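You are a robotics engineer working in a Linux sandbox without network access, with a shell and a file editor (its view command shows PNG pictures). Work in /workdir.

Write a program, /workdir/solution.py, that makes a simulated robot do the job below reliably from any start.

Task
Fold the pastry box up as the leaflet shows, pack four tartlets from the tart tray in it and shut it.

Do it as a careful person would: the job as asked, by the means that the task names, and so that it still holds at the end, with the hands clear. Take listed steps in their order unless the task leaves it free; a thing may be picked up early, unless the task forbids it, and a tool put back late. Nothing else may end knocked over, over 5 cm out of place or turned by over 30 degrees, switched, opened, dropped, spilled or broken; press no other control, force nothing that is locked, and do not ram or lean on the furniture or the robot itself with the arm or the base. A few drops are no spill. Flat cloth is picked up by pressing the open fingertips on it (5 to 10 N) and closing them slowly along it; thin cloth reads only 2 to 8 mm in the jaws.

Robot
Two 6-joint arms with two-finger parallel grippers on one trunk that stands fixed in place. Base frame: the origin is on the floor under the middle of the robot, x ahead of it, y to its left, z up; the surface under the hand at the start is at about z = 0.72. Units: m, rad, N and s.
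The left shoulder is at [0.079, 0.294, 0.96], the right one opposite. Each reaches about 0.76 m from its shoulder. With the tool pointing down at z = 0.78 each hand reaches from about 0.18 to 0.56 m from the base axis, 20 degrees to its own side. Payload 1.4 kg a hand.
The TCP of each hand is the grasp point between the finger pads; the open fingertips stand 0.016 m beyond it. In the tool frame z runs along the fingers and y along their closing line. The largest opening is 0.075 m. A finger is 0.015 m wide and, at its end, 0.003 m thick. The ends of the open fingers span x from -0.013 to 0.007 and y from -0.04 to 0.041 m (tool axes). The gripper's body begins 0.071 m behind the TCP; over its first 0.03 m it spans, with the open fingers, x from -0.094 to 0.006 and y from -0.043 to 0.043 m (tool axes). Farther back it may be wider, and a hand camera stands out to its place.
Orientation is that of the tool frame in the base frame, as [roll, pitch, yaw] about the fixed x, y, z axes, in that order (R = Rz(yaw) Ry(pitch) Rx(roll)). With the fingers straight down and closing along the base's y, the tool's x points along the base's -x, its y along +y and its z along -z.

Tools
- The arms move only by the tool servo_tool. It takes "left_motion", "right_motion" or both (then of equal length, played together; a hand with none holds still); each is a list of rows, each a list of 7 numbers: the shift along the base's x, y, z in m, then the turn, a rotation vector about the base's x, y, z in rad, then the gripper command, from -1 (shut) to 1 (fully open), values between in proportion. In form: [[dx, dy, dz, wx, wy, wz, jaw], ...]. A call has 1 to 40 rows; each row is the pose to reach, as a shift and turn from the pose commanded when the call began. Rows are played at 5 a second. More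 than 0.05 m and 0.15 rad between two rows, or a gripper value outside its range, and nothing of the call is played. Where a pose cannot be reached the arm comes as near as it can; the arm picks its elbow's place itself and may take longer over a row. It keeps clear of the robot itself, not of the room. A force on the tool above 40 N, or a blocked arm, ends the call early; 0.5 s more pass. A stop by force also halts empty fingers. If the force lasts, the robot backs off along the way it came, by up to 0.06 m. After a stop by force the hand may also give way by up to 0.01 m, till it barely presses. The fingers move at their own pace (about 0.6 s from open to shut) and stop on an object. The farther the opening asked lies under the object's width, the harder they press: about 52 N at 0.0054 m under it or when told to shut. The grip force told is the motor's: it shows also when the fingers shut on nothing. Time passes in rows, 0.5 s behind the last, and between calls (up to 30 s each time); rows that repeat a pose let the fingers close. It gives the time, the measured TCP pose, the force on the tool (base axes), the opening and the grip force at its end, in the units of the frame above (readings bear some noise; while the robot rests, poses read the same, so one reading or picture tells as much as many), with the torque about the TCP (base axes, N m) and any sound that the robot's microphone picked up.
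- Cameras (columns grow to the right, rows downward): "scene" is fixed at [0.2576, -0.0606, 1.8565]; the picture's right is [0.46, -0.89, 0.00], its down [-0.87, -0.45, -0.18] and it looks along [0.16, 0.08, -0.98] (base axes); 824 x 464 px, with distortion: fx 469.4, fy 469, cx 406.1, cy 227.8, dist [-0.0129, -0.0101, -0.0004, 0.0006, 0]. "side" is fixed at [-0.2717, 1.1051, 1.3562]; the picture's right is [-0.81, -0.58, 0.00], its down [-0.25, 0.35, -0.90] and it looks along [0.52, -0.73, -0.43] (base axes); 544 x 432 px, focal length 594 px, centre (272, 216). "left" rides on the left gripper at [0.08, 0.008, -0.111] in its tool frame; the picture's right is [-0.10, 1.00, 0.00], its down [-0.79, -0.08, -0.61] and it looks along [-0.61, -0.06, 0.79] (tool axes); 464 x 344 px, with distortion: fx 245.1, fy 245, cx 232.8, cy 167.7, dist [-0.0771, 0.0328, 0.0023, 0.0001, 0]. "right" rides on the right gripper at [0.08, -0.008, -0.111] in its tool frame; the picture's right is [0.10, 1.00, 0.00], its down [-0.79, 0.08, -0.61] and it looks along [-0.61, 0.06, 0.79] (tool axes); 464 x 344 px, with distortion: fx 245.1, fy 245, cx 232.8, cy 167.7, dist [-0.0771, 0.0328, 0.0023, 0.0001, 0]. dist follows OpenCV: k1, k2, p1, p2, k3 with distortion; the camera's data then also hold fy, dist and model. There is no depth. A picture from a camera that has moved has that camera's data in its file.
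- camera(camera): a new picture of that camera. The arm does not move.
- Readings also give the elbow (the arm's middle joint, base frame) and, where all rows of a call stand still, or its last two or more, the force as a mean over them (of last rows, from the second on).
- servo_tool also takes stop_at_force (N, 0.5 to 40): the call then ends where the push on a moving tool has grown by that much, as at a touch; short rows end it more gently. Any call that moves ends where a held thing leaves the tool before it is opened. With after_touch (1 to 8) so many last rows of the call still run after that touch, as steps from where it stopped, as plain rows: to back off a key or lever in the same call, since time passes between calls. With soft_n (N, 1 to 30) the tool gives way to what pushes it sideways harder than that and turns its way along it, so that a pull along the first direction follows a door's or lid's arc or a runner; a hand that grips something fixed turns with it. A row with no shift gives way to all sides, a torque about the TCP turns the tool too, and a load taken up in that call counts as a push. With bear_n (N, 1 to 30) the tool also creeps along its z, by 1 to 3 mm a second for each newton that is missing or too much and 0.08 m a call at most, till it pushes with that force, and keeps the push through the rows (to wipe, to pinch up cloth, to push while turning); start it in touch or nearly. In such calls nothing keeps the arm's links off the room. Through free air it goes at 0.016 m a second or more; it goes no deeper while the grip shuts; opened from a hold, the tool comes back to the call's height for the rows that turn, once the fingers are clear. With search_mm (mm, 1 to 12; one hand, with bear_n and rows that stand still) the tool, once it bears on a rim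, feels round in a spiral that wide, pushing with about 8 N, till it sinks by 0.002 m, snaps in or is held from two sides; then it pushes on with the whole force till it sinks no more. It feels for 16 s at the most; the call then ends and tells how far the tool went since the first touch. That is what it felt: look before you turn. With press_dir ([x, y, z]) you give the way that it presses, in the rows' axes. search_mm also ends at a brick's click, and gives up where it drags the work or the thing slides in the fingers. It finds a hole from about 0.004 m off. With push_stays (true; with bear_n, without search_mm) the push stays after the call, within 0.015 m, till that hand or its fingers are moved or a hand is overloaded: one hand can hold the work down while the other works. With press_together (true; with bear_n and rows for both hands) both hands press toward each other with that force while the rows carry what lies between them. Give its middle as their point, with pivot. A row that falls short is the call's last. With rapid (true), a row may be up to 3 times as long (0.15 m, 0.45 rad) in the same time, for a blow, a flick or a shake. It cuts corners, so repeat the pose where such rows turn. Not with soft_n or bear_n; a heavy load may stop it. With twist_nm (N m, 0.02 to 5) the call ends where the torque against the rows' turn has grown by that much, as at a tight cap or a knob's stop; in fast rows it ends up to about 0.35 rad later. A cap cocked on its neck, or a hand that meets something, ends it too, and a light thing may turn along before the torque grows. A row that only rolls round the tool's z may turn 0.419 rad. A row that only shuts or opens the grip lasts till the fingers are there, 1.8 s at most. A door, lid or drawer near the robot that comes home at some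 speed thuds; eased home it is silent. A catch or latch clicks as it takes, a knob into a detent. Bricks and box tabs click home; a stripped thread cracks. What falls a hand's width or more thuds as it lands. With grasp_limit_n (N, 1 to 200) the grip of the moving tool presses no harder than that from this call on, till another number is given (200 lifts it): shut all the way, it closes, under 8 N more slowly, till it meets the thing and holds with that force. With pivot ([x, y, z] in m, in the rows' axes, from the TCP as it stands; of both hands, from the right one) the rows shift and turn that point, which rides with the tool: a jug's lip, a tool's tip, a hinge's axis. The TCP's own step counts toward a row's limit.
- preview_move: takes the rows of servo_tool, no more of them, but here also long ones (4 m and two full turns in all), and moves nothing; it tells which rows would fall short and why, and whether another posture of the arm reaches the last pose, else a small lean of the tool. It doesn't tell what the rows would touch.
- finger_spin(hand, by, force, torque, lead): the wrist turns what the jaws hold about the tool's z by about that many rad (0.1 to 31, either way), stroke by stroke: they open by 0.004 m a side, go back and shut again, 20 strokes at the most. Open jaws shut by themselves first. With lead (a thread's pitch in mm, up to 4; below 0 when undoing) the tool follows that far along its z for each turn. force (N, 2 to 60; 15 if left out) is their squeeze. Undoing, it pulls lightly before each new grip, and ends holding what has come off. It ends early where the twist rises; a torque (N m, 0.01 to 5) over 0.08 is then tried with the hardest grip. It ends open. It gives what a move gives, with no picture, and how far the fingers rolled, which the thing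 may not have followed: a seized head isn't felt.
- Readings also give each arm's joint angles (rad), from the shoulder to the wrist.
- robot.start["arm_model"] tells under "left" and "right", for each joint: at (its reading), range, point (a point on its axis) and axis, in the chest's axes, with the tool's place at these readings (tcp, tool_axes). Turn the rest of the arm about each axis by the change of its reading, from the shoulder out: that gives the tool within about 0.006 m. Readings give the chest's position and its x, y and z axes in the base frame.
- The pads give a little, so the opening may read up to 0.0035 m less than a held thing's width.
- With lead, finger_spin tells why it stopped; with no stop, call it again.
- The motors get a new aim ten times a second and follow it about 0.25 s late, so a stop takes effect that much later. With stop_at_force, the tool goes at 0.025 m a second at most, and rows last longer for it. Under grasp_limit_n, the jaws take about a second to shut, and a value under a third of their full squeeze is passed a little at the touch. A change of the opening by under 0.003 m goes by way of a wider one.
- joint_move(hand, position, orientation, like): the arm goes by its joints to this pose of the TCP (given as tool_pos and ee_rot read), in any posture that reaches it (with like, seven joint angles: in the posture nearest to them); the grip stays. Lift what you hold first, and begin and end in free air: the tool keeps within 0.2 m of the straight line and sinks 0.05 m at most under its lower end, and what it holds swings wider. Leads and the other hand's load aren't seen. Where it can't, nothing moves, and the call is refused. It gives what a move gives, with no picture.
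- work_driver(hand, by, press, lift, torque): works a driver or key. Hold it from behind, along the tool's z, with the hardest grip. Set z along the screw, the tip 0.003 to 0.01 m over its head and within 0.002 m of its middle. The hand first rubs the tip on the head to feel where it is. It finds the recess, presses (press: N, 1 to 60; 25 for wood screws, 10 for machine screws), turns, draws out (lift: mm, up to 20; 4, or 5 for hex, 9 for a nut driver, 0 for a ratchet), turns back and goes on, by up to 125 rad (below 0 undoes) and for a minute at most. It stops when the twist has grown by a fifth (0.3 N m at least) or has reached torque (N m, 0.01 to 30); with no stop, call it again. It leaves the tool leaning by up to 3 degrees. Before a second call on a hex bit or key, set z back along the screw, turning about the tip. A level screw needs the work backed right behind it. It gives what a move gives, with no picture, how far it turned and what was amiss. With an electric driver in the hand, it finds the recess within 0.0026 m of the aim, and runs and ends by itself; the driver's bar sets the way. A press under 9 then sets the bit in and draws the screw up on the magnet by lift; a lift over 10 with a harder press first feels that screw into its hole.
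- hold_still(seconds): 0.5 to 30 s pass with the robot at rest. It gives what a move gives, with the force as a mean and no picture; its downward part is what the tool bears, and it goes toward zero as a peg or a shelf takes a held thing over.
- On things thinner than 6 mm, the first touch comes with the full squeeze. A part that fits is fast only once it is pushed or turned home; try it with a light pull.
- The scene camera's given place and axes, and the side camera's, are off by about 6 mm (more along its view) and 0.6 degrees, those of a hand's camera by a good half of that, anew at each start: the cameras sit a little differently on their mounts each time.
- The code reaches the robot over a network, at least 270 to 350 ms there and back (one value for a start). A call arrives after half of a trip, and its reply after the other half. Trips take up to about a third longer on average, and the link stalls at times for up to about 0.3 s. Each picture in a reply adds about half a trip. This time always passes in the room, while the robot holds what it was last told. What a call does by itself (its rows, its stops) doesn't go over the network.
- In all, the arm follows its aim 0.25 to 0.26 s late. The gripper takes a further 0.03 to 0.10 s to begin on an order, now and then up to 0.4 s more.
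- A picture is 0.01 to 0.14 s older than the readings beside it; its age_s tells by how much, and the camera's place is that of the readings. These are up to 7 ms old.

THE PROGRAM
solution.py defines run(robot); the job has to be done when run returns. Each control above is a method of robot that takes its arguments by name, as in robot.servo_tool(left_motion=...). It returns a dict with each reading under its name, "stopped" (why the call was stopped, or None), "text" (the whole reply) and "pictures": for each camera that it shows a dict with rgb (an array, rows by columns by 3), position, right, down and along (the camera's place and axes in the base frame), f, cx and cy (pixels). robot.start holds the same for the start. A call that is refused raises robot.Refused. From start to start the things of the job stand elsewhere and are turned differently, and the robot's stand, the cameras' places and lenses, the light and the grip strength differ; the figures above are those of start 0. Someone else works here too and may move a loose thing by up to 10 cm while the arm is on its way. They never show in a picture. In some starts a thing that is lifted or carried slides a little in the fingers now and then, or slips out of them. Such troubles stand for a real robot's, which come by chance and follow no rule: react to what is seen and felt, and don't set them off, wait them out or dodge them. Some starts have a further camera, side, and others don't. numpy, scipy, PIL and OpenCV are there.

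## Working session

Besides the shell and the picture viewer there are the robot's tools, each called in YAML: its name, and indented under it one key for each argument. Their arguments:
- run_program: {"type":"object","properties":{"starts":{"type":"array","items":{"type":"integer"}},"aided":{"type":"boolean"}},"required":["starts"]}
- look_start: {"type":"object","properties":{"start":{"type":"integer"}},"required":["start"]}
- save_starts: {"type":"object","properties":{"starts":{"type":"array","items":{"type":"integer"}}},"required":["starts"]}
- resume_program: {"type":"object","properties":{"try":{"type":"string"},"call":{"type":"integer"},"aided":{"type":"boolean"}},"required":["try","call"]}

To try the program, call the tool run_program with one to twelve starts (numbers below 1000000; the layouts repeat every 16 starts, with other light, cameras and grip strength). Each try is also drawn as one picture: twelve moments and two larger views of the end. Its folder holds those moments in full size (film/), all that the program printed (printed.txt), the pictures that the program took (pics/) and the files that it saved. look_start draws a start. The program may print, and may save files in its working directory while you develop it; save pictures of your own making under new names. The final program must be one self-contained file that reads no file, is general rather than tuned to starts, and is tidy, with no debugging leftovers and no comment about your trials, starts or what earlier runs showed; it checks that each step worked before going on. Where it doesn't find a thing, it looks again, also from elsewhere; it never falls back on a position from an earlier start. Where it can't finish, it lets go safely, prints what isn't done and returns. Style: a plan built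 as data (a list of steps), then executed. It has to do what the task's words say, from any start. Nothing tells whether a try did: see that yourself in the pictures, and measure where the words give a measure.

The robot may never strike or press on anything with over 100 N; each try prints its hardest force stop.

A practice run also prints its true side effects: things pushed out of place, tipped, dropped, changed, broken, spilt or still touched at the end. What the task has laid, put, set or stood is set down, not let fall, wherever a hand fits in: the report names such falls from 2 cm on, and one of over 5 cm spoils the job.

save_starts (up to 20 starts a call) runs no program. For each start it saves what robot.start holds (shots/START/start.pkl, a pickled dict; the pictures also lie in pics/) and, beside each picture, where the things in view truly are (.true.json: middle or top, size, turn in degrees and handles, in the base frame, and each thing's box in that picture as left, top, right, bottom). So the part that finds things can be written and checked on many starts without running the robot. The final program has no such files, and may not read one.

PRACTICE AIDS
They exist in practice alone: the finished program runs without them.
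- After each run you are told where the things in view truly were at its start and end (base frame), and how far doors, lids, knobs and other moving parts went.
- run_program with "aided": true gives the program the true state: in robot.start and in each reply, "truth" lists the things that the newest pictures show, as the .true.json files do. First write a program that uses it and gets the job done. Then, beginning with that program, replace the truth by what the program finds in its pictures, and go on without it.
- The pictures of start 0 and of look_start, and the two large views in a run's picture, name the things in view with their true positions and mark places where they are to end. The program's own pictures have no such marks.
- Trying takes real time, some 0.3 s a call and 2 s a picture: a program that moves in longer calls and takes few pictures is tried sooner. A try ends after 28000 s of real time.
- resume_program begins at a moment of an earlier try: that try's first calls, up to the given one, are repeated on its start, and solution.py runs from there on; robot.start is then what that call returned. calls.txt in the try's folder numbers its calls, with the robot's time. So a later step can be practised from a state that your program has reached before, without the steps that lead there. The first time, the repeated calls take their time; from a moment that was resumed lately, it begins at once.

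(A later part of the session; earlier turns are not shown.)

```bash
cd /workdir; sed -n 1,420p steps.py
```

```text
from core import *
from dev import dbg, aid, f0, keepview, true_tart  # DEV


# ------------------------------------------------------------------ the job

KEPT, KEPT_HELD = 0.5, 0.57  # the share of a bend that a crease keeps: at once, and after some seconds
PARKS = {"left": tool([250, 520, 940], 205), "right": tool([250, -520, 940], 155)}
PADS = np.array([-3.0, 0.0, 6.0])
SLOTS = np.array([(x, y) for x in (-33, 33) for y in (-29, 37)])
SEARCH = [(370, -300), (560, -260), (560, -80), (370, -100)]
FLANKS = {  # the flat faces of the shut fingers, by their turn from the camera's side: their slope and a point on them
    0: (4, (6, 0, 4)), 180: (40, (-18, 0, 4)), 90: (22, (-6, 7.3, 4)), -90: (22, (-6, -7.3, 4))}
SHUT_FINGERS = np.r_[finger_points(1, 0), finger_points(-1, 0)]


def kept(peak):
    """The angle to which a crease springs back after it was held at a peak."""
    return 0.66 * max(0, peak - 17)


def other(hand):
    return HANDS[hand == "left"]


def about(point, x=0.0, y=0.0, z=0.0):
    return shift(*point) @ turn(x, y, z) @ shift(*-np.array(point))


def as_leg(leg):
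    return Leg(*leg) if isinstance(leg, tuple) else Leg(leg)


def grip(frames, panel, point, back, flip):
    """The tool pose that holds a panel with its fingertips at a point; back is the way from there to the wrist."""
    T = shift(*point, CARD / 2)
    T[:3, 1], T[:3, 2] = (0, 0, flip), (-cos(back), -sin(back), 0)
    T[:3, 0] = np.cross(T[:3, 1], T[:3, 2])
    return frames[NAMES.index(panel)] @ T @ shift(*-finger(0, 0))


def touch(frames, panel, pose, points, gap=0.0):
    """A tool pose, moved out till some of its points just touch a panel's outer face, and then by a gap."""
    k = NAMES.index(panel)
    out, up = -frames[k, :3, 2], -pose[:3, 2]
    out = unit(out - min(0, out @ up) * up)
    steps = np.arange(-15, 60, 0.5)
    local = apply(inverse(frames[k]), apply(pose, points) + steps[:, None, None] * out)
    within = ((beyond(OUTLINES[k], local) < 0) & (local[..., 2] > 0)).any(1)
    return shift(*(steps[within].max(initial=-15) + gap) * out) @ pose


class Job(Cell):
    """The steps of the job."""

    holder = None
    tray = ()

    def move(self, speed=150, **paths):
        """A stop makes both arms go slack, so a hand that holds the box down presses again after one."""
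        done = super().move(speed, **paths)
        if not done and self.holder and self.holder not in paths:
            super().move(80, **{self.holder: [self.goal[self.holder]]})
        return done

    def frames(self, **angles):
        return panel_frames([angles.get(name, self.belief[name]) for name in CREASES])

    def holder_gap(self, hand, pose):
        """How far a hand at a pose in the room is from the other one, if that is holding the box."""
        if self.holder != other(hand):
            return np.inf
        return arm_gap(hull(hand, pose), hull(self.holder, self.belief.true(self.holder, self.reading(self.holder))))

    def slack(self, hand, path, least=-np.inf):
        """The least margin along a path: to the ends of the arm's range, the trunk, the table and the other hand."""
        margins = []
        for leg in map(as_leg, path):
            pose, aim = self.belief.box() @ leg.pose, self.command(hand, leg)
            margins += [margin(hand, self.belief.read(hand, pose)), margin(hand, aim), trunk_gap(hull(hand, aim)) / 2,
                        ((hull(hand, pose)[:, 2] - RADII)[:-10].min() - TABLE - 6) / 2, self.holder_gap(hand, pose) / 2 - 5]
            if min(margins) < least:
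                break
        return min(margins)

    def choose(self, path, options, enough=6, gap=None, place=None):
        """The first option (a hand and more arguments of path) that is well in reach, else the best one.

        With a place, the path begins where the box is, and is run after the box was carried there.
        """
        most, best, now = -np.inf, None, self.belief
        then = copy.deepcopy(now)
        if place is not None:
            then.expect("box", place, 1)
        for option in options:
            self.belief = then
            slack = self.slack(option[0], path(*option[1:]), most)
            if gap and slack > most:
                slack = min(slack, gap(*option) / 2)
            self.belief = now
            if place is not None and slack > most:
                slack = min(slack, self.slack(option[0], path(*option[1:])[:1]))
            if slack > most:
                most, best = slack, option
            if most >= enough:
                break
        print("choose", *(x if isinstance(x, str) else round(float(x)) for x in best), f"slack {most:.0f}")  # DEV
        return best

    def travel(self, hand, pose, jaw=None, over=80.0, alone=True):
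        """Go to a pose through the air, by the joints, with the fingertips above a height on the way."""
        box = self.belief.box()
        if alone and not self.holder:
            self.park(other(hand))

        def raised(T):
            return shift(z=max(0, over - apply(T, [finger(side, self.jaw[hand]) for side in (1, -1)])[:, 2].min())) @ T

        def in_range(T):
            return np.clip(joints(hand, self.belief.read(hand, box @ T))[0], JOINT_LOW + [4, 4, 25, 4, 4, 4], JOINT_HIGH - 4)

        def posed(q):
            return inverse(box) @ self.belief.true(hand, links(hand, q)[-1])

        def clear(q):
            q = in_range(raised(posed(q)))
            for _ in range(20):
                if self.holder_gap(hand, box @ posed(q)) < 20:
                    q[0] += 2 if hand == "left" else -2
            return posed(q)
        for _ in range(3):
            q0, q1 = (in_range(raised(T)) for T in (self.pose(hand), pose))
            way = [clear(q0 + part * (q1 - q0)) for part in np.linspace(0, 1, 2 + int(abs(q1 - q0).max() / 20))]
            self.trim[hand] *= 0
            self.move(220, **{hand: [*way[:-1], (way[-1], jaw), pose]}, grasp_limit_n=200)
            if np.linalg.norm(self.lag(hand)[:3]) < 20 and np.linalg.norm(self.lag(hand)[3:]) < 8:
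                return
            dbg(self, f"short {f0(self.lag(hand))} q {f0(joints(hand, self.reading(hand))[0])} want {f0(q1)}", hand)  # DEV
            self.aim[hand] = self.reading(hand)
        raise Failed(f"the {hand} hand did not get to its place")

    def park(self, hand):
        if np.linalg.norm((self.reading(hand) - PARKS[hand])[:3, 3]) > 35:
            self.travel(hand, inverse(self.belief.box()) @ PARKS[hand], 75, over=max(80, self.height() + 15), alone=False)

    def inspect(self, hand, **guesses):
        """Look at the box from where a hand is. Creases that may have moved come with guesses of their angles."""
        self.belief.loosen("box", [2, 2, 1] if self.holder else [10, 10, 3])
        view, fits = self.view(hand), []
        guesses = aid(self, view, guesses)  # DEV
        for wide in (False, True):
            for angles in itertools.product(*guesses.values()):
                belief = copy.deepcopy(self.belief)
                for name, angle in zip(guesses, angles):
                    belief.expect(name, angle, 15)
                fits.append((belief.see_box(view, wide), belief))
            share, belief = max(fits, key=lambda fit: fit[0])
            if share > 0.7:
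                break
        if share >= 0.5:
            self.belief = belief
        dbg(self, f"see {share:.2f} d{self.drift:.1f} " + " ".join(f"{n} {self.belief[n]:.0f}~{self.belief.spread(n):.0f}" for n in guesses), view=view)  # DEV
        return share >= 0.5

    def calibrate(self, hand):
        """Look at the flat blank from several sides, to learn how an arm and its camera are off."""
        side, seen = 1 if hand == "left" else -1, []
        for k, (offset, turned) in enumerate([((0, 0, 150), 0), ((0, 60, 100), -55), ((0, -40, 90), 50), ((-20, 40, 50), -10)]):
            at = self.belief.box()[:3, :3].T @ (np.array(offset) * [1, side, 1])

            def path(lean, nearer):
                bearing = self.bearing(hand, at)
                return [self.leaning(hand, at + nearer * np.array([cos(bearing), sin(bearing), 0]), bearing + side * turned, lean)]
            _, *how = self.choose(path, [(hand, lean, nearer) for nearer in (0, 40, -40, 80) for lean in (0, 10, 20, 30)])
            self.travel(hand, path(*how)[0], 75, over=50)
            view = self.view(hand)
            seen.append(any(seen) or self.belief.see_fingers(view, self.opening(hand)))
            share = self.belief.see_box(view, wide=k < 2)
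            dbg(self, f"cal {share:.2f} {seen[-1]}", hand, view=view)  # DEV

    def place_blank(self, place):
        for _ in range(4):
            off = self.belief["box"] - place
            if np.hypot(*off[:2]) < 20 and abs(off[2]) < 7:
                return
            self.drag(shift(*place[:2], TABLE) @ turn(z=place[2]))

    def drag(self, goal):
        """Slide the flat blank to a place with two fingertips pressed on its bottom."""
        def path(lean):
            start = self.leaning(hand, [0, 0, 2], 180 - self.belief["box"][2] / 2 - np.degrees(np.arctan2(goal[1, 0], goal[0, 0])) / 2, lean)
            end = inverse(self.belief.box()) @ goal
            along = unit(end[:3, 3])
            return [shift(z=12) @ start, start, (start, None, (0, 0, -7))] + [
                (between(np.eye(4), end, part) @ start, None, (0, 0, -7) + 3 * along) for part in (0.1, 0.5, 1)]
        hand = "left"
        _, lean = self.choose(path, [(hand, lean) for lean in (0, 10, 20, 30)])
        self.travel(hand, shift(z=50) @ path(lean)[0], 70)
        self.inspect(hand)
        self.move(60, **{hand: path(lean)})
        dbg(self, "dragged", hand)  # DEV
        moved = self.pose(hand) @ inverse(path(lean)[1])
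        self.move(100, **{hand: [self.pose(hand), shift(z=70) @ self.pose(hand)]})
        self.carried(moved)
        self.inspect(hand)

    def carried(self, moved):
        """The box has been moved by this much."""
        box = self.belief.box() @ moved
        yaw = self.belief["box"][2] + np.degrees(np.arctan2(moved[1, 0], moved[0, 0]))
        self.belief.expect("box", [*box[:2, 3], yaw], [15, 15, 8])

    def carry(self, hand, place):
        """Take the box, which a hand is clamping, to a place on the table."""
        self.belief.expect("box", place, [6, 6, 4])
        self.move(90, **{hand: [self.goal[hand]] * 2})

    def clearance(self, hand, pose, frames, names=NAMES):
        """How far the forearm and the hand's body are from the card."""
        box = self.belief.box()
        return (card_gap(box @ frames, hull(hand, box @ pose)[:-10], names) - RADII[:-10]).min()

    def bearing(self, hand, at):
        """The direction from a point of the box to a hand's shoulder."""
        way = apply(inverse(self.belief.box()), shoulder(hand))[:2] - np.array(at[:2])
        return np.degrees(np.arctan2(way[1], way[0]))

    def leaning(self, hand, at, heading, lean, aside=0.0):
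        """A tool pose whose top leans toward its own shoulder, or by an angle aside of it."""
        way = self.bearing(hand, at) + aside
        return shift(*at) @ turn(-lean * sin(way), lean * cos(way)) @ tool([0, 0, 0], heading)

    def hinge(self, name, along=0.0):
        """A frame under a crease, on its parent: x points out over the flat flap, and y along the crease."""
        parent, point, axis, _ = PANELS[name]
        at = np.array(point) + along * np.abs(axis)
        return self.frames()[NAMES.index(parent)] @ shift(*at) @ turn(z=np.degrees(np.arctan2(axis[0], -axis[1])))

    def hover(self, hand, at, height):
        """Bring a hand's camera over a point."""
        def path(lean):
            return [self.leaning(hand, [*at, height], self.bearing(hand, at), lean) @ shift(z=-max(0, lean - 20) * 3)]
        _, lean = self.choose(path, [(hand, lean) for lean in (0, 10, 20, 30, 40, -10, -20)],
                              gap=lambda _, lean: self.clearance(hand, path(lean)[0], self.frames()) - 10)
        self.travel(hand, path(lean)[0], 75, over=max(height - 30, self.height() + 15))

    def survey(self, hand, at, **guesses):
        """Look at the box from above a point of it."""
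        self.hover(hand, at, 85)
        return self.inspect(hand, **guesses)

    def pinch_up(self, ear, speed=60, squeeze=16, top=48):
        """Raise a flat ear a little: one finger pins its crease, the other takes its end, and the hand rolls in."""
        length = np.ptp(np.array(PANELS[ear][3])[:, 1])

        def leg(x, z, lean, jaw, press, heading, pitch):
            inner = finger(-1 if heading == 90 else 1, jaw, -1.5)
            pose = shift(x, 0, z) @ turn(y=-lean) @ tool([0, 0, 0], heading, 0, pitch, inner)
            return Leg(self.hinge(ear, 104 * np.sign(PANELS[ear][3][0][0])) @ pose, jaw, (0, 0, -press), inner)
        hand, *how = self.choose(
            lambda *how: [leg(0, 55, -3, 62, 0, *how), leg(0, 0, -3, 62, 20, *how), leg(2, 0, 48, 44, 12, *how)],
            [(hand, heading, pitch) for pitch in (0, 10, -10, 20, -20) for hand in HANDS for heading in (90, 270)])
        jaw = length + 10
        self.travel(hand, leg(-2, 55, -3, jaw, 0, *how).pose, jaw, over=50)
        self.inspect(hand)
        self.move(**{hand: [leg(-2, 12, -3, jaw, 0, *how)]})
        self.settle(hand)
        self.move(45, **{hand: [leg(-2, 3, -3, jaw, 0, *how), leg(-2, -1, -3, jaw, 20, *how)]})
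        self.move(40, **{hand: [leg(0, -1, -3, length, 20, *how)._replace(jaw=0)] * 5}, grasp_limit_n=squeeze)
        dbg(self, "closed", hand)  # DEV
        self.move(speed, **{hand: [leg(-2, -1, lean, length, np.interp(lean, [25, 45], [20, 12]), *how)._replace(jaw=0) for lean in np.linspace(-3, top, 4)[1:]]})
        dbg(self, "rolled", hand)  # DEV
        self.move(200, **{hand: [leg(-3, 3, top, self.opening(hand) + 6, 0, *how), leg(-8, 8, top, 70, 0, *how)]}, grasp_limit_n=200)
        self.move(120, **{hand: [leg(-30, 35, 38, 75, 0, *how), leg(-30, 60, 0, 75, 0, *how)]})
        self.inspect(hand, **{ear: (0, 25)})

    def lever_up(self, side, ear, place, then):
        """Hold a side by its half-raised ear, take the blank to a place, and turn the side up against the table."""
        s, e = np.sign(PANELS[ear][3][1])

        def held(angle, flip, skew):
            frames = self.frames(**{ear: 58, side: angle})
            return grip(frames, ear, (s * 100, e * 106), e * (90 - s * skew), flip) @ shift(-3, 0, 4)

        def stroke(start, sweep, *how):
            return [held(angle, *how) for angle in np.linspace(start, start + sweep, 6)]

        def options(start, hands, flips):
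            return [(hand, start, sweep, flip, start + skew) for sweep in (74, 66, 58, 50, 42, 34) if start + sweep < 108
                    for skew in (15, 5, 25, 10, 20, 0, -10, -20) for hand in hands for flip in flips]
        hand, angle, sweep, flip, skew = self.choose(stroke, options(self.belief[side], HANDS, (1, -1)), 2, place=place)
        near = held(angle, flip, skew)
        self.travel(hand, shift(0, e * 20, 35) @ near, 40, over=45)
        self.inspect(hand)
        self.settle(hand)
        self.move(60, **{hand: [shift(0, e * 20, -3) @ near, (shift(0, e * 6, -3) @ near, 14), (near, 0), near]})
        dbg(self, "clamped", hand)  # DEV
        if self.holds(hand):
            self.carry(hand, place)
        for strokes in range(1, 5):
            if not self.holds(hand):
                break
            self.move(90, **{hand: stroke(angle, sweep, flip, skew)[1:]})
            self.wait(2)
            dbg(self, "turned", hand)  # DEV
            angle = 0.53 * (angle + sweep)
            back = held(angle, flip, skew)
            self.move(100, **{hand: [back]})
            if angle > 46 or strokes == 4:
                if self.holds(hand):
                    self.carry(hand, then)
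                break
            _, _, sweep, _, skew = self.choose(stroke, options(angle, [hand], [flip]), 2)
            again = held(angle, flip, skew)
            self.move(100, **{hand: [(back, 9), back, again, again, (again, 0), again]})
            dbg(self, "again", hand)  # DEV
        back = self.goal[hand].pose
        self.move(100, **{hand: [(back, 20), back, back @ shift(z=-45)]})
        self.survey(hand, (s * 70, e * 50), **{side: (angle,), ear: (30,)})

    def holds(self, hand):
        """Whether a hand that was told to shut has card between its fingers."""
        return self.opening(hand) > 0.8

    def bend(self, name, peaks, firsts, depth, seconds, place=None):
        """Clamp a raised flap at some depth from its crease, turn it to a peak and hold it there to take a set."""
        _, point, axis, _ = PANELS[name]
        out, start = np.degrees(np.arctan2(axis[0], -axis[1])), self.belief[name]

        def held(angle, flip, pitch, along):
            at = point + depth * np.array([cos(out), sin(out)]) + along * np.array(axis)
            return grip(self.frames(**{name: angle}), name, at, out + pitch, flip) @ shift(-2)

        def path(peak, first, *how):
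            near = held(first, *how)
            wide = near @ shift(y=-how[0] * 18 * sin(first - start))
            return [(wide @ shift(z=-45), 46), (wide, 46), (near, 0), near] + [
                held(angle, *how) for angle in np.linspace(first, peak, 5)[1:]]
        hand, peak, *how = self.choose(path, [
            (hand, peak, max(start, first), flip, pitch, along) for peak in peaks for first in firsts
            for pitch in (0, 15, -15, 30, -30, 45, -45) for along in (0, -40, 40) for hand in HANDS for flip in (1, -1)], 2)
        self.travel(hand, path(peak, *how)[0][0], 46, over=50)
        self.inspect(hand)
        legs = path(peak, *how)
        self.move(60, **{hand: legs[:4]})
        dbg(self, "clamped", hand)  # DEV
        self.move(80, **{hand: legs[4:]})
        self.wait(seconds)
        dbg(self, "turned", hand)  # DEV
        rest = held(kept(peak), *how[1:])
        self.move(100, **{hand: [held((peak + kept(peak)) / 2, *how[1:]), rest]})
        if place is not None:
            self.carry(hand, place)
        self.move(100, **{hand: [(rest, 30), rest, rest @ shift(z=-70 + depth)]})
        self.inspect(hand, **{name: (kept(peak),)})

    def wait(self, seconds):
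        self.reply = self.robot.hold_still(seconds=seconds)

    def hold(self, hand, at, force=14):
        """Pin the bottom of the box with shut fingers."""
        def path(heading, lean, aside):
            pose = self.leaning(hand, [*at, CARD][:3], heading, lean, aside)
            return [Leg(shift(z=60) @ pose, 0), shift(z=3) @ pose, Leg(pose, 0, (0, 0, -force))]
        own = (90 if hand == "left" else 270) - self.belief["box"][2]
        aside = (own - self.bearing(hand, at) + 180) % 360 - 180
        _, *how = self.choose(path, [(hand, own + (90 if hand == "left" else -90), lean, part * aside)
                                     for lean in (30, 38, 45) for part in (1, 0.5, 0)])
        self.travel(hand, path(*how)[0].pose, 0)
        self.inspect(hand)
        self.move(80, **{hand: path(*how)[1:]})
        self.holder = hand
        dbg(self, "pinned", hand)  # DEV

    def hold_front(self, place, hand="right"):
        """Clamp the locked front wall, take the box to a place, and hold it down there."""
        def path(x, pitch, flip):
            pose = shift(y=3.5) @ grip(self.frames(), "FW", (x, -110), pitch - 90, flip) @ shift(-2)
            return [(shift(z=55) @ pose, 30), (pose, 30), (pose, 0), pose, Leg(about(pose[:3, 3], x=-3) @ pose, 0, (0, 0, -6))]
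        _, *how = self.choose(path, [(hand, x, pitch, flip) for pitch in (0, -15, -30) for x in (0, -25) for flip in (1, -1)],
                              place=place)
        self.travel(hand, *path(*how)[0], over=70)
        self.inspect(hand)
        self.settle(hand)
        self.move(60, **{hand: path(*how)[1:4]}, grasp_limit_n=25)
        dbg(self, "clamped", hand)  # DEV
        self.move(60, **{hand: path(*how)[4:]})
        self.holder = hand
        self.present(place)

    def present(self, place):
        """The hand that holds the front wall takes the box to a place."""
        hand, pressing = self.holder, self.goal[self.holder]
        self.park(other(hand))
        self.move(60, **{hand: [pressing.pose]})
        self.carry(hand, place)
        self.settle(hand)
        self.move(60, **{hand: [pressing]})
        dbg(self, "holding", hand)  # DEV

    def let_go(self):
        hand, self.holder = self.holder, None
        pose, jaw = self.goal[hand].pose, 26 * self.holds(hand)
        self.move(80, **{hand: [pose, (pose, jaw), pose, shift(z=70) @ pose]})

    def sweep(self, hand, name, place, options, peak, force, seconds, gap):
        """Push a flap round its crease with a finger, and hold it there so that it takes a set.

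        place(angle, gap, *option) is the leg that brings the finger to the flap, or near it, at that angle.
        """
        def path(*how):
            def pressing(angle):
                push = force * max(angle - start + 20, KEPT * angle) / 70
                return place(angle, 0, *how)._replace(push=push * self.frames(**{name: angle})[NAMES.index(name)][:3, 2])

            def above(leg):
                return leg._replace(pose=shift(z=55 - apply(leg.pose, leg.point)[2]) @ leg.pose)
            start = self.belief[name]
            first, last = place(start, 11, *how), place(KEPT_HELD * peak, 10, *how)
            back = [place(angle, 0, *how) for angle in np.linspace(peak, KEPT_HELD * peak, 4)[1:]]
```

```bash
cd /workdir; sed -n 420,800p steps.py
```

```text
            back = [place(angle, 0, *how) for angle in np.linspace(peak, KEPT_HELD * peak, 4)[1:]]
            return [above(first), first, *map(pressing, np.linspace(start, peak, 2 + int((peak - start) / 15)))], [
                *back, last, above(last)]
        _, *how = self.choose(lambda *how: path(*how)[0], [(hand, *option) for option in options], 5, lambda _, *how: gap(path(*how)[0]))
        self.travel(hand, *path(*how)[0][0][:2], over=55)
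        self.inspect(hand)
        there, back = path(*how)
        self.move(90, **{hand: there[:2]})
        self.move(50, **{hand: there[2:]})
        dbg(self, "swept", hand)  # DEV
        self.settle(hand, within=2)
        self.wait(seconds)
        dbg(self, "held", hand)  # DEV
        self.move(120, **{hand: back})
        self.inspect(hand, **{name: (KEPT_HELD * peak,)})

    def fold_ear(self, hand, ear, goal):
        s, e = np.sign(PANELS[ear][3][1])

        def place(angle, gap, heading, lean):
            frames = self.frames(**{ear: angle})
            at = apply(frames[NAMES.index(ear)], (s * 98, e * 117, 0))
            return Leg(touch(frames, ear, self.leaning(hand, [*at[:2], 16], heading + s * e * (angle - 70) / 2, lean), SHUT_FINGERS, gap), 0)

        def gap(legs):
            return min(card_gap(self.frames(), apply(leg.pose, SHUT_FINGERS), [PANELS[ear][0]]).min() for leg in legs[2:]) - 6
        toward = np.degrees(np.arctan2(-e * cos(70), s * sin(70)))
        options = [(toward + turned, lean) for lean in (0, 10, 20, 30) for turned in (0, 25, -25, 50, -50, 75, -75, 100, -100)]
        self.sweep(hand, ear, place, options, goal / KEPT_HELD, 1.3, 4, gap)

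    def tip_over(self, wall, place):
        """Clamp a side and tip the box over the crease of its front or back wall, so that the table bends the wall."""
        e = np.sign(PANELS[wall][1][1])

        def tipped(angle):
            return about((0, e * 86.5, CARD / 2), x=-e * angle)

        def path(peak, side, flip, pitch, y):
            s = np.sign(PANELS[side][1][0])
            near = grip(self.frames(), side, (s * 93, y), 90 - s * (90 + pitch), flip) @ shift(-2)
            return [(shift(z=45) @ near, 30), (near, 30), (near, 0), near] + [
                Leg(tipped(angle) @ near, 0, (0, 0, -5 * angle / peak)) for angle in np.linspace(0, peak, 6)[1:]]

        def gap(hand, peak, *how):
            return min(self.clearance(hand, leg.pose, tipped(angle) @ self.frames(**{wall: angle}))
                       for leg, angle in zip(path(peak, *how)[4:], np.linspace(0, peak, 6)[1:]))
        hand, *how = self.choose(path, [(hand, peak, side, flip, -e * pitch, -e * y) for peak in (80, 72, 64, 56) for y in (0, 50)
                                        for pitch in (30, 15, 0) for side in ("LS", "RS") for hand in HANDS for flip in (1, -1)], 2, gap, place)
        self.travel(hand, path(*how)[0][0], 30, over=50)
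        self.inspect(hand)
        legs = path(*how)
        self.move(60, **{hand: legs[:4]})
        dbg(self, "clamped", hand)  # DEV
        self.carry(hand, place)
        self.move(80, **{hand: legs[4:]})
        self.wait(5)
        dbg(self, "tipped", hand)  # DEV
        self.move(80, **{hand: legs[:2:-1]})
        dbg(self, "back", hand)  # DEV
        self.move(100, **{hand: [legs[1], legs[1], legs[0]]})
        self.inspect(hand, **{wall: (kept(how[0] - 15),)})

    def curl_front(self, crease, depth, peaks):
        """Clamp the inner wall at some depth from a crease, and bend that crease, with the front wall on the table."""
        y = PANELS[crease][1][1] - depth

        def shape(angle, wall):
            return self.frames(**{"FW": wall, "WT": 2, "IW": 2, crease: angle - wall - 2})

        def held(angle, wall, x, pitch, flip):
            return grip(shape(angle, wall), "IW", (x, y), pitch - 90, flip) @ shift(-2)

        def turning(peak, ahead):
            wall = self.belief["FW"]
            return [(angle, np.interp(angle, [wall + 15, 75], [wall, 0])) for angle in np.linspace(wall + ahead, peak, 7)]

        def path(peak, ahead, *how):
            near = held(*turning(peak, ahead)[0], *how)
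            flap = grip(self.frames(), "IW", (how[0], y), -90, 1)
            wide = shift(*apply(flap, finger(0, 0)) - apply(near, finger(0, 0))) @ near
            return [(wide @ shift(z=-60), 30), (wide, 30), (wide, 0), near] + [
                Leg(held(angle, wall, *how), 0, (0, 0, -np.interp(angle, [45, 90], [0, 7]))) for angle, wall in turning(peak, ahead)[1:]]

        def gap(hand, peak, ahead, *how):
            pose, walls = held(peak, 0, *how), ["RS", "LS", "RFE", "LFE"]
            return min(card_gap(self.frames(), apply(pose, SHUT_FINGERS), walls).min(), self.clearance(hand, pose, self.frames(), walls))
        hand, peak, ahead, *how = self.choose(path, [
            (hand, peak, ahead, x, pitch, flip) for peak in peaks for ahead in (0, 10, 20)
            for pitch, x in ((0, -10), (0, 10), (-15, 0), (15, 0), (-30, 12), (30, -12), (-40, 20), (40, -20))
            for hand in HANDS for flip in (1, -1)], 2, gap)
        self.travel(hand, path(peak, ahead, *how)[0][0], 30, over=70)
        self.inspect(hand)
        legs = path(peak, ahead, *how)
        self.move(60, **{hand: legs[:2]})
        self.settle(hand, within=0.8)
        dbg(self, "around", hand)  # DEV
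        self.move(60, **{hand: legs[2:4]})
        dbg(self, "clamped", hand)  # DEV
        self.move(80, **{hand: legs[4:]})
        dbg(self, "turned", hand)  # DEV
        self.wait(6)
        dbg(self, "held", hand)  # DEV
        rest = held(kept(peak) + 25, 25, *how)
        self.move(80, **{hand: [held(peak - 15, 5, *how), rest]})
        dbg(self, "back", hand)  # DEV
        self.move(100, **{hand: [(rest, 24), rest, rest @ shift(z=-60)]})
        self.inspect(hand, FW=(15,), **{crease: (kept(peak),)})

    def lock_front(self, hand):
        """Raise the front wall with one finger, tip its curled end over the ears with the other, and squeeze it home."""
        def leg(y, z, lean, jaw, push, heading, pitch):
            tip = finger(-1 if heading == 180 else 1, jaw, -1.5)
            return Leg(shift(0, y, z) @ turn(x=lean) @ tool([0, 0, 0], heading, 0, pitch, tip), jaw, (0, *push), tip)

        def behind(angle):
            wall = self.frames(FW=angle)[NAMES.index("FW")]
            at = apply(wall, (0, -124.5, 0)) + (0, 5.4, -5.9) if angle < 48 else apply(wall, (0, -116.5, 0))
            return at[1], max(4, at[2])

        def paths(*how):
            start = self.belief["FW"]
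            y, z = behind(start)
            rising = [(*behind(a), 42, 62, (a - start) / 22 * np.array([sin(a), cos(a)])) for a in np.linspace(start, 84, 8)]
            return [[leg(*row, *how) for row in rows] for rows in [
                [(y - 62, z + 60, 42, 62, (0, 0))], [(y - 9, z, 42, 62, (0, 0))], rising[:4], rising[4:],
                [(-91, 31, 56, 62, (3, 0)), (-91, 31, 56, 42, (3, 0)), (-91, 31, 40, 38, (1, -3))], [(-91, 31, 22, 33, (-1.5, -7))],
                [(-91, 30, 5, 30, (-2.5, -9))]]]
        _, *how = self.choose(lambda *how: sum(paths(*how), []), [
            (hand, heading, pitch) for pitch in (0, 10, -10, 20, -20, 30, -30) for heading in (180, 0)], 4)
        self.travel(hand, paths(*how)[0][0].pose, 62, over=75)
        self.inspect(hand)
        for k, (*legs, step) in enumerate(paths(*how)[1:]):
            self.move(50, **{hand: [*legs, step]})
            if k == 2:
                self.wait(8)
            self.settle(hand, within=2, limit=20)
            dbg(self, f"aim {f0(apply(step.pose, step.point)[1:])} has {f0(apply(self.pose(hand), step.point))}", hand)  # DEV
        for press in (7, 10, 13, 16, 19, 22):
            low = apply(self.pose(hand), step.point)[2] < 27
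            self.trim[hand] *= not low
            step = leg(-90, 5 if low else 26, 0, 28, (0 if low else -1 - press / 8, -press * (0.6 if low else 1)), *how)
            self.move(50, **{hand: [step, step]})
            dbg(self, f"press {press} has {f0(apply(self.pose(hand), step.point))}", hand)  # DEV
            if apply(self.pose(hand), step.point)[2] < 10:
                shut = leg(-88.5, 6, 0, 10, (0, 0), *how)
                self.move(40, **{hand: [shut._replace(jaw=0)] * 4})
                dbg(self, "squeezed", hand)  # DEV
                self.move(40, **{hand: [shut._replace(jaw=12)] * 3 + [shut._replace(jaw=28)] * 2})
                dbg(self, "opened", hand)  # DEV
                if "click" in self.reply["text"]:
                    break
        self.move(80, **{hand: [leg(-97, 80, 0, 28, (0, 0), *how)]})
        self.inspect(hand, FW=(90,), WT=(85,), IW=(95,))

    def turn_flap(self, name, panel, grips, peaks, aheads=(0,), lifts=((0, 0),), hand="left"):
        """Clamp a panel that stands free, and turn it round a crease to a peak; the lid is lifted or lowered to suit."""
        def shape(angle, lift):
            return self.frames(**{"BW": self.belief["BW"] + lift, name: angle})

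        def held(angle, lift, x, y, back, flip):
            return grip(shape(angle, lift), panel, (x, y), back, flip) @ shift(-2)

        def path(peak, ahead, first, last, *how):
            start = self.belief[name]
            near = held(start + ahead, first, *how)
            wide = shift(*apply(held(start, 0, *how), finger(0, 0)) - apply(near, finger(0, 0))) @ near
            return [(wide @ shift(z=-45), 36), (wide, 36), (wide, 0), wide, near] + [
                held(*turned, *how) for turned in np.linspace((start + ahead, first), (peak, last), 7)[1:]]

        def gap(_, peak, ahead, first, last, *how):
            return 9 if card_gap(shape(peak, last), apply(held(peak, last, *how), SHUT_FINGERS), ["LID"]).min() > -1 else -9
        _, peak, ahead, first, last, *how = self.choose(path, [
            (hand, peak, ahead, *lift, *how) for peak in peaks for ahead in aheads for lift in lifts for how in grips], 3, gap)
        outside = path(peak, ahead, first, last, *how)[0][0]
        self.travel(hand, outside, 36, over=self.height() + 15)
        self.inspect(hand)
        legs = path(peak, ahead, first, last, *how)
        self.move(60, **{hand: legs[:2]})
        self.settle(hand)
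        self.move(60, **{hand: [legs[2]] * 2 + legs[3:4]})
        dbg(self, "clamped", hand)  # DEV
        self.move(80, **{hand: legs[4:]})
        dbg(self, "turned", hand)  # DEV
        self.settle(hand, within=2)
        self.wait(10 if peak >= peaks[2] else 3)
        dbg(self, "held", hand)  # DEV
        *back, rest = [held(*turned, *how) for turned in np.linspace((peak, last), (kept(peak), 0), 4)[1:]]
        self.move(100, **{hand: [*back, rest]})
        dbg(self, "back", hand)  # DEV
        self.move(100, **{hand: [(rest, 24), rest, rest @ shift(z=-45)]})
        self.inspect(hand, **{"BW": (self.belief["BW"] + 0.6 * last,), name: (kept(peak),)})

    def height(self):
        return on_panels(self.frames(), RIM_PANEL, RIM_POINT)[:, 2].max()

    def raise_lid(self):
        self.turn_flap("BW", "TUCK", [(x, 296, 90 + pitch, flip) for pitch in (0, 15, -15, 30) for x in (0, -30, 30)
                                      for flip in (1, -1)], (100, 92, 86), (0, 15))

    def fold_wing(self, wing):
        s = np.sign(PANELS[wing][1][0])
        grips = [(s * 98, 259, 90 - s * out, flip * s) for out, flip in ((30, -1), (15, -1), (45, -1), (45, 1), (60, 1), (0, -1), (-10, -1))]
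        self.turn_flap(wing, wing, grips, (100, 96, 92), (0, 15), ((0, 0), (10, 20), (20, 25)))

    def fold_tuck(self):
        self.turn_flap("TUCK", "TUCK", [(x, 299, 90 + pitch, flip) for pitch in (0, 20, -20, 40, -40) for x in (0, -30, 30)
                                        for flip in (1, -1)], (150, 146, 142, 132, 120), (0, 15), ((0, 0), (0, -15), (0, -30), (15, -15)))

    def tartlets(self, camera):
        """The tartlets that a camera sees, in the box frame."""
        view = self.view(camera)
        keepview(self, view)  # DEV
        return [apply(inverse(self.belief.box()), [*at, TABLE])[:2] for at in find_tartlets(view, self.belief.eye(view))]

    def count_tartlets(self, hand="right"):
        """Find the tartlets that are in the box and those that are not; a hand looks for any that the scene hides."""
        def add(found):
            known.extend([at for at in found if all(np.linalg.norm(at - old) > 40 for old in known)])
        self.park(hand)
        known = self.tartlets("scene")
        for spot in [self.belief["box"][:2], *self.tray, *SEARCH]:
            at = apply(inverse(self.belief.box()), [*spot, TABLE])[:2]
            if len(known) < 4 and all(np.linalg.norm(at - old) > 30 for old in known):
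                self.hover(hand, at, 120)
                add(self.tartlets(hand))
        self.packed, self.loose = ([at for at in known if (abs(at).max() < 85) == inside] for inside in (True, False))
        self.tray = [apply(self.belief.box(), [*at, 0])[:2] for at in self.loose]
        print("tartlets", [f0(a) for a in self.packed], [f0(a) for a in self.loose])  # DEV

    def pack(self, hand="right"):
        """Take the farthest tartlet from the tray and set it down in a free corner of the box."""
        def held(at, height, tilt, turned):
            return tool([*at, height], self.bearing(hand, at) + turned, 0, tilt, PADS)

        def room(pose, opening, others):
            points = apply(pose, np.r_[finger_points(1, opening), finger_points(-1, opening)])
            return min(card_gap(self.frames(), points, CREASES).min(), self.clearance(hand, pose, self.frames()), *(
                np.maximum(np.linalg.norm(points[:, :2] - at, axis=1) - 27, points[:, 2] - 22).min() for at in others))

        def best(at, tilt, opening, others):
            def merit(turned):
                poses = [held(at, height, tilt, turned) for height in (20, 66)]
                return min(self.slack(hand, poses), room(poses[0], opening, others), 6) - abs(turned) / 100
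            return max((merit(turned), turned) for turned in range(-90, 91, 15) if abs(turned * tilt) <= 1200)
        self.survey(hand, (0, 0))
        self.count_tartlets()
        home, packed = apply(inverse(self.belief.box()), shoulder(hand))[:2], self.packed
        *others, at = sorted(self.loose, key=lambda at: np.linalg.norm(at - home))
        slot = max((slot for slot in SLOTS if all(np.linalg.norm(slot - at) > 33 for at in packed)), key=lambda at: np.linalg.norm(at - home))
        ways = [(tilt, best(at, tilt, 74, others), best(slot, tilt, 64, packed)) for tilt in range(0, 41, 5)]
        tilt, (_, pick), (_, put) = max(ways, key=lambda way: min(way[1][0], way[2][0]) - way[0] / 50)
        print("choose", f0(at), f0(slot), tilt, pick, put, [f"{min(w[1][0], w[2][0]):.0f}" for w in ways])  # DEV
        self.travel(hand, held(at, 66, tilt, pick), 75, over=70)
        for _ in range(2):
            near = min(self.tartlets(hand), key=lambda found: np.linalg.norm(found - at), default=at)
            dbg(self, f"tart {f0(near)} was {f0(at)} true {true_tart(self, near)}", hand, pt=PADS)  # DEV
            at, moved = near, np.linalg.norm(near - at)
            if moved < 12:
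                break
            self.move(**{hand: [held(at, 66, tilt, pick)] * 2})
        self.move(100, **{hand: [held(at, 42, tilt, pick)]})
        self.settle(hand)
        self.move(50, **{hand: [held(at, 20, tilt, pick)] * 2})
        dbg(self, "around", hand)  # DEV
        self.move(50, **{hand: [(held(at, 20, tilt, pick), 0)] * 8}, grasp_limit_n=6)
        dbg(self, f"gripped {true_tart(self, at)}", hand)  # DEV
        self.move(100, **{hand: [held(at, 66, tilt, pick), held(slot, 66, tilt, put)]})
        self.settle(hand)
        dbg(self, f"over {true_tart(self, slot)}", hand)  # DEV
        down = held(slot, 19, tilt, put)
        self.move(50, **{hand: [down, Leg(down, None, (0, 0, -1)), Leg(down, None, (0, 0, -1))]})
        self.settle(hand)
        dbg(self, f"down {true_tart(self, slot)}", hand)  # DEV
        self.move(50, **{hand: [(down, 64)] * 4 + [held(slot, 75, tilt, put)]})
        dbg(self, f"left {true_tart(self, slot)}", hand)  # DEV
        self.tartlets(hand)  # DEV

    def lid_at(self, angle, **angles):
        """The panels with the lid pushed on to an angle from the table: the back wall yields first."""
        start = self.belief["BW"] + self.belief["LID"]
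        wall = np.interp(angle, [min(start, 105), 110], [self.belief["BW"], 90])
        return self.frames(BW=wall, LID=angle - wall, **angles)

    def push_lid(self, hand="left"):
        """Stand the back wall up by pushing the lid from behind with shut fingers."""
        def leg(angle, gap, heading, pitch):
            frames = self.lid_at(angle)
            lid = frames[NAMES.index("LID")]
            pose = shift(*apply(lid, (0, 268, 0))) @ turn(x=-40) @ tool([0, 0, 0], heading, 0, pitch)
            return Leg(touch(frames, "LID", pose, SHUT_FINGERS, gap), 0, (angle - start) / 90 * lid[:3, 2])

        def path(*how):
            behind = leg(start, 12, *how)
            return [behind.pose @ shift(z=-45), behind, *(leg(angle, 0, *how) for angle in np.linspace(start, 122, 7))]
        self.survey(hand, (0, 60), BW=(25, 42))
        start = self.belief["BW"] + self.belief["LID"]
        _, *how = self.choose(path, [(hand, heading, pitch) for pitch in (0, 10, -10, 20, -20, 30, -30) for heading in (180, 0)], 4)
        self.travel(hand, path(*how)[0], 0, over=self.height() + 15)
        self.inspect(hand)
        self.move(70, **{hand: path(*how)[1:]})
        self.settle(hand, within=2)
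        self.wait(8)
        dbg(self, "pushed", hand)  # DEV
        back = leg(60, 12, *how).pose
        self.move(100, **{hand: [leg(105, 0, *how), leg(85, 0, *how), leg(68, 0, *how), back, back @ shift(z=-50)]})
        self.survey(hand, (0, 40), BW=(52,), LID=(10,))

    def lower_lid(self):
        """Press both wings in, a hand on each, and carry the lid down between the hands till the wings are inside."""
        def leg(hand, angle, x, squeeze, short, turned, first, last):
            s, name = (1, "RW") if hand == "left" else (-1, "LW")
            lean, point = FLANKS[turned]
            at = apply(self.lid_at(angle, **{name: 75})[NAMES.index(name)], (s * 102, 254 - short, 0))
            fore = np.interp(angle, [start, 155], [first, last])
            pose = shift(s * x, *at[1:]) @ turn(x=fore) @ turn(y=s * lean) @ tool([0, 0, 0], 90 + s * 90 + turned, point=np.array(point))
            return Leg(pose, 0, (-s * squeeze, 0, 0), point)

        def paths(hand, *how):
            near = leg(hand, start, 106, 0, 0, *how)
            return [[near._replace(pose=shift(z=60) @ near.pose)], [near]] + [[leg(hand, *row, *how) for row in rows] for rows in [
                [(start, 94, 0, 0), (start, 86, 2.5, 0)], [(start, 74, 7, 0)],
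                [((start + 82) / 2, 74, 7, 1), (82, 74, 7, 4)], [(92, 74, 7, 5), (102, 74, 7, 5)], [(112, 74, 7, 4), (122, 74, 7, 1)],
                [(130, 74, 7, 0), (138, 74, 7, 0)], [(147, 74, 7, 0), (156, 75, 6, 0)], [(156, 94, 0, 0)]]]

        def gap(hand, *how):
            return self.clearance(hand, paths(hand, *how)[3][-1].pose, self.frames())
        start = self.belief["BW"] + self.belief["LID"]
        hows = {hand: self.choose(lambda *how: sum(paths(hand, *how), []), [
            (hand, turned, first, last) for first, last in ((-25, 25), (-25, 10), (-10, 25), (-25, 0), (0, 30), (-10, 10), (10, 30), (0, 0), (20, 30))
            for turned in FLANKS], 4, gap)[1:] for hand in HANDS}
        for hand in HANDS:
            self.travel(hand, paths(hand, *hows[hand])[0][0].pose, 0, over=self.height() + 15, alone=hand == "left")
            self.inspect(hand)
        for k, legs in enumerate(zip(*(paths(hand, *hows[hand])[1:] for hand in HANDS))):
            self.move(50, **dict(zip(HANDS, legs)))
            dbg(self, f"raw {f0(self.lag('left')[:3])} / {f0(self.lag('right')[:3])}")  # DEV
            self.settle(*HANDS, within=1.5, limit=15)
            for camera in ("scene", *HANDS): self.view(camera)  # DEV
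            dbg(self, f"lag {f0(self.lag('left')[:3])} / {f0(self.lag('right')[:3])}", *HANDS)  # DEV
        self.trim = {hand: np.zeros(6) for hand in HANDS}
        self.move(**{hand: [shift(z=60) @ self.goal[hand].pose] for hand in HANDS})
        self.belief.expect("BW", 90, 3)
        self.belief.expect("LID", 65, 5)
        self.survey("left", (0, -20), BW=(90,), LID=(65,), RW=(86,), LW=(86,))
        if self.belief["BW"] + self.belief["LID"] < 140: raise SystemExit  # DEV

    def shut(self):
        """Steer the lid's flap in behind the front wall with one finger while the other presses the lid down."""
        def leg(angle, y, lean, jaw, force, heading, pitch):
            lid, tip = self.lid_at(angle)[NAMES.index("LID")], finger(1 if heading == 180 else -1, jaw, -1.5)
            pose = shift(*apply(lid, (0, y, 0))) @ turn(x=lean) @ tool([0, 0, 0], heading, 0, pitch, tip)
            return Leg(pose, jaw, force * lid[:3, 2], tip)

        def paths(*how):
            start = self.belief["BW"] + self.belief["LID"]
            near = leg(start, 250, start - 164, 60, 0, *how)
            return [[near._replace(pose=shift(z=45) @ near.pose)], [near]] + [[leg(*row, *how) for row in rows] for rows in [
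                [(162, 250, -2, 60, 1)], [(163, 224, -1, 60, 2)], [(168, 219, 4, 60, 3)], [(174, 214, 10, 60, 4)],
                [(177, 222, -10, 60, 4)], [(179, 255, -10, 4, 5)], [(180, 262, -8, 4, 10)]]]
        hand, *how = self.choose(lambda *how: sum(paths(*how), []), [
            (hand, heading, pitch) for pitch in (0, 10, -10, 20, -20, 30, -30) for hand in HANDS for heading in (180, 0)], 4)
        self.travel(hand, paths(*how)[0][0].pose, 60, over=self.height() + 15)
        self.inspect(hand)
        for k, (*legs, step) in enumerate(paths(*how)[1:]):
            self.move(70, **{hand: [*legs, step]})
            self.settle(hand, within=2, limit=15 if k < 5 else 6)
            self.view("scene"); dbg(self, f"aim {f0(apply(step.pose, step.point)[1:])} has {f0(apply(self.pose(hand), step.point))}", hand)  # DEV
        self.wait(8)
        self.trim[hand] *= 0
        self.move(70, **{hand: [step.pose, shift(z=90) @ step.pose]})
        self.inspect(hand, BW=(90,), LID=(90,))
        self.park(hand)  # DEV
        for _ in range(3):  # DEV
            self.view("scene"); dbg(self, "left alone"); self.wait(15)  # DEV
```

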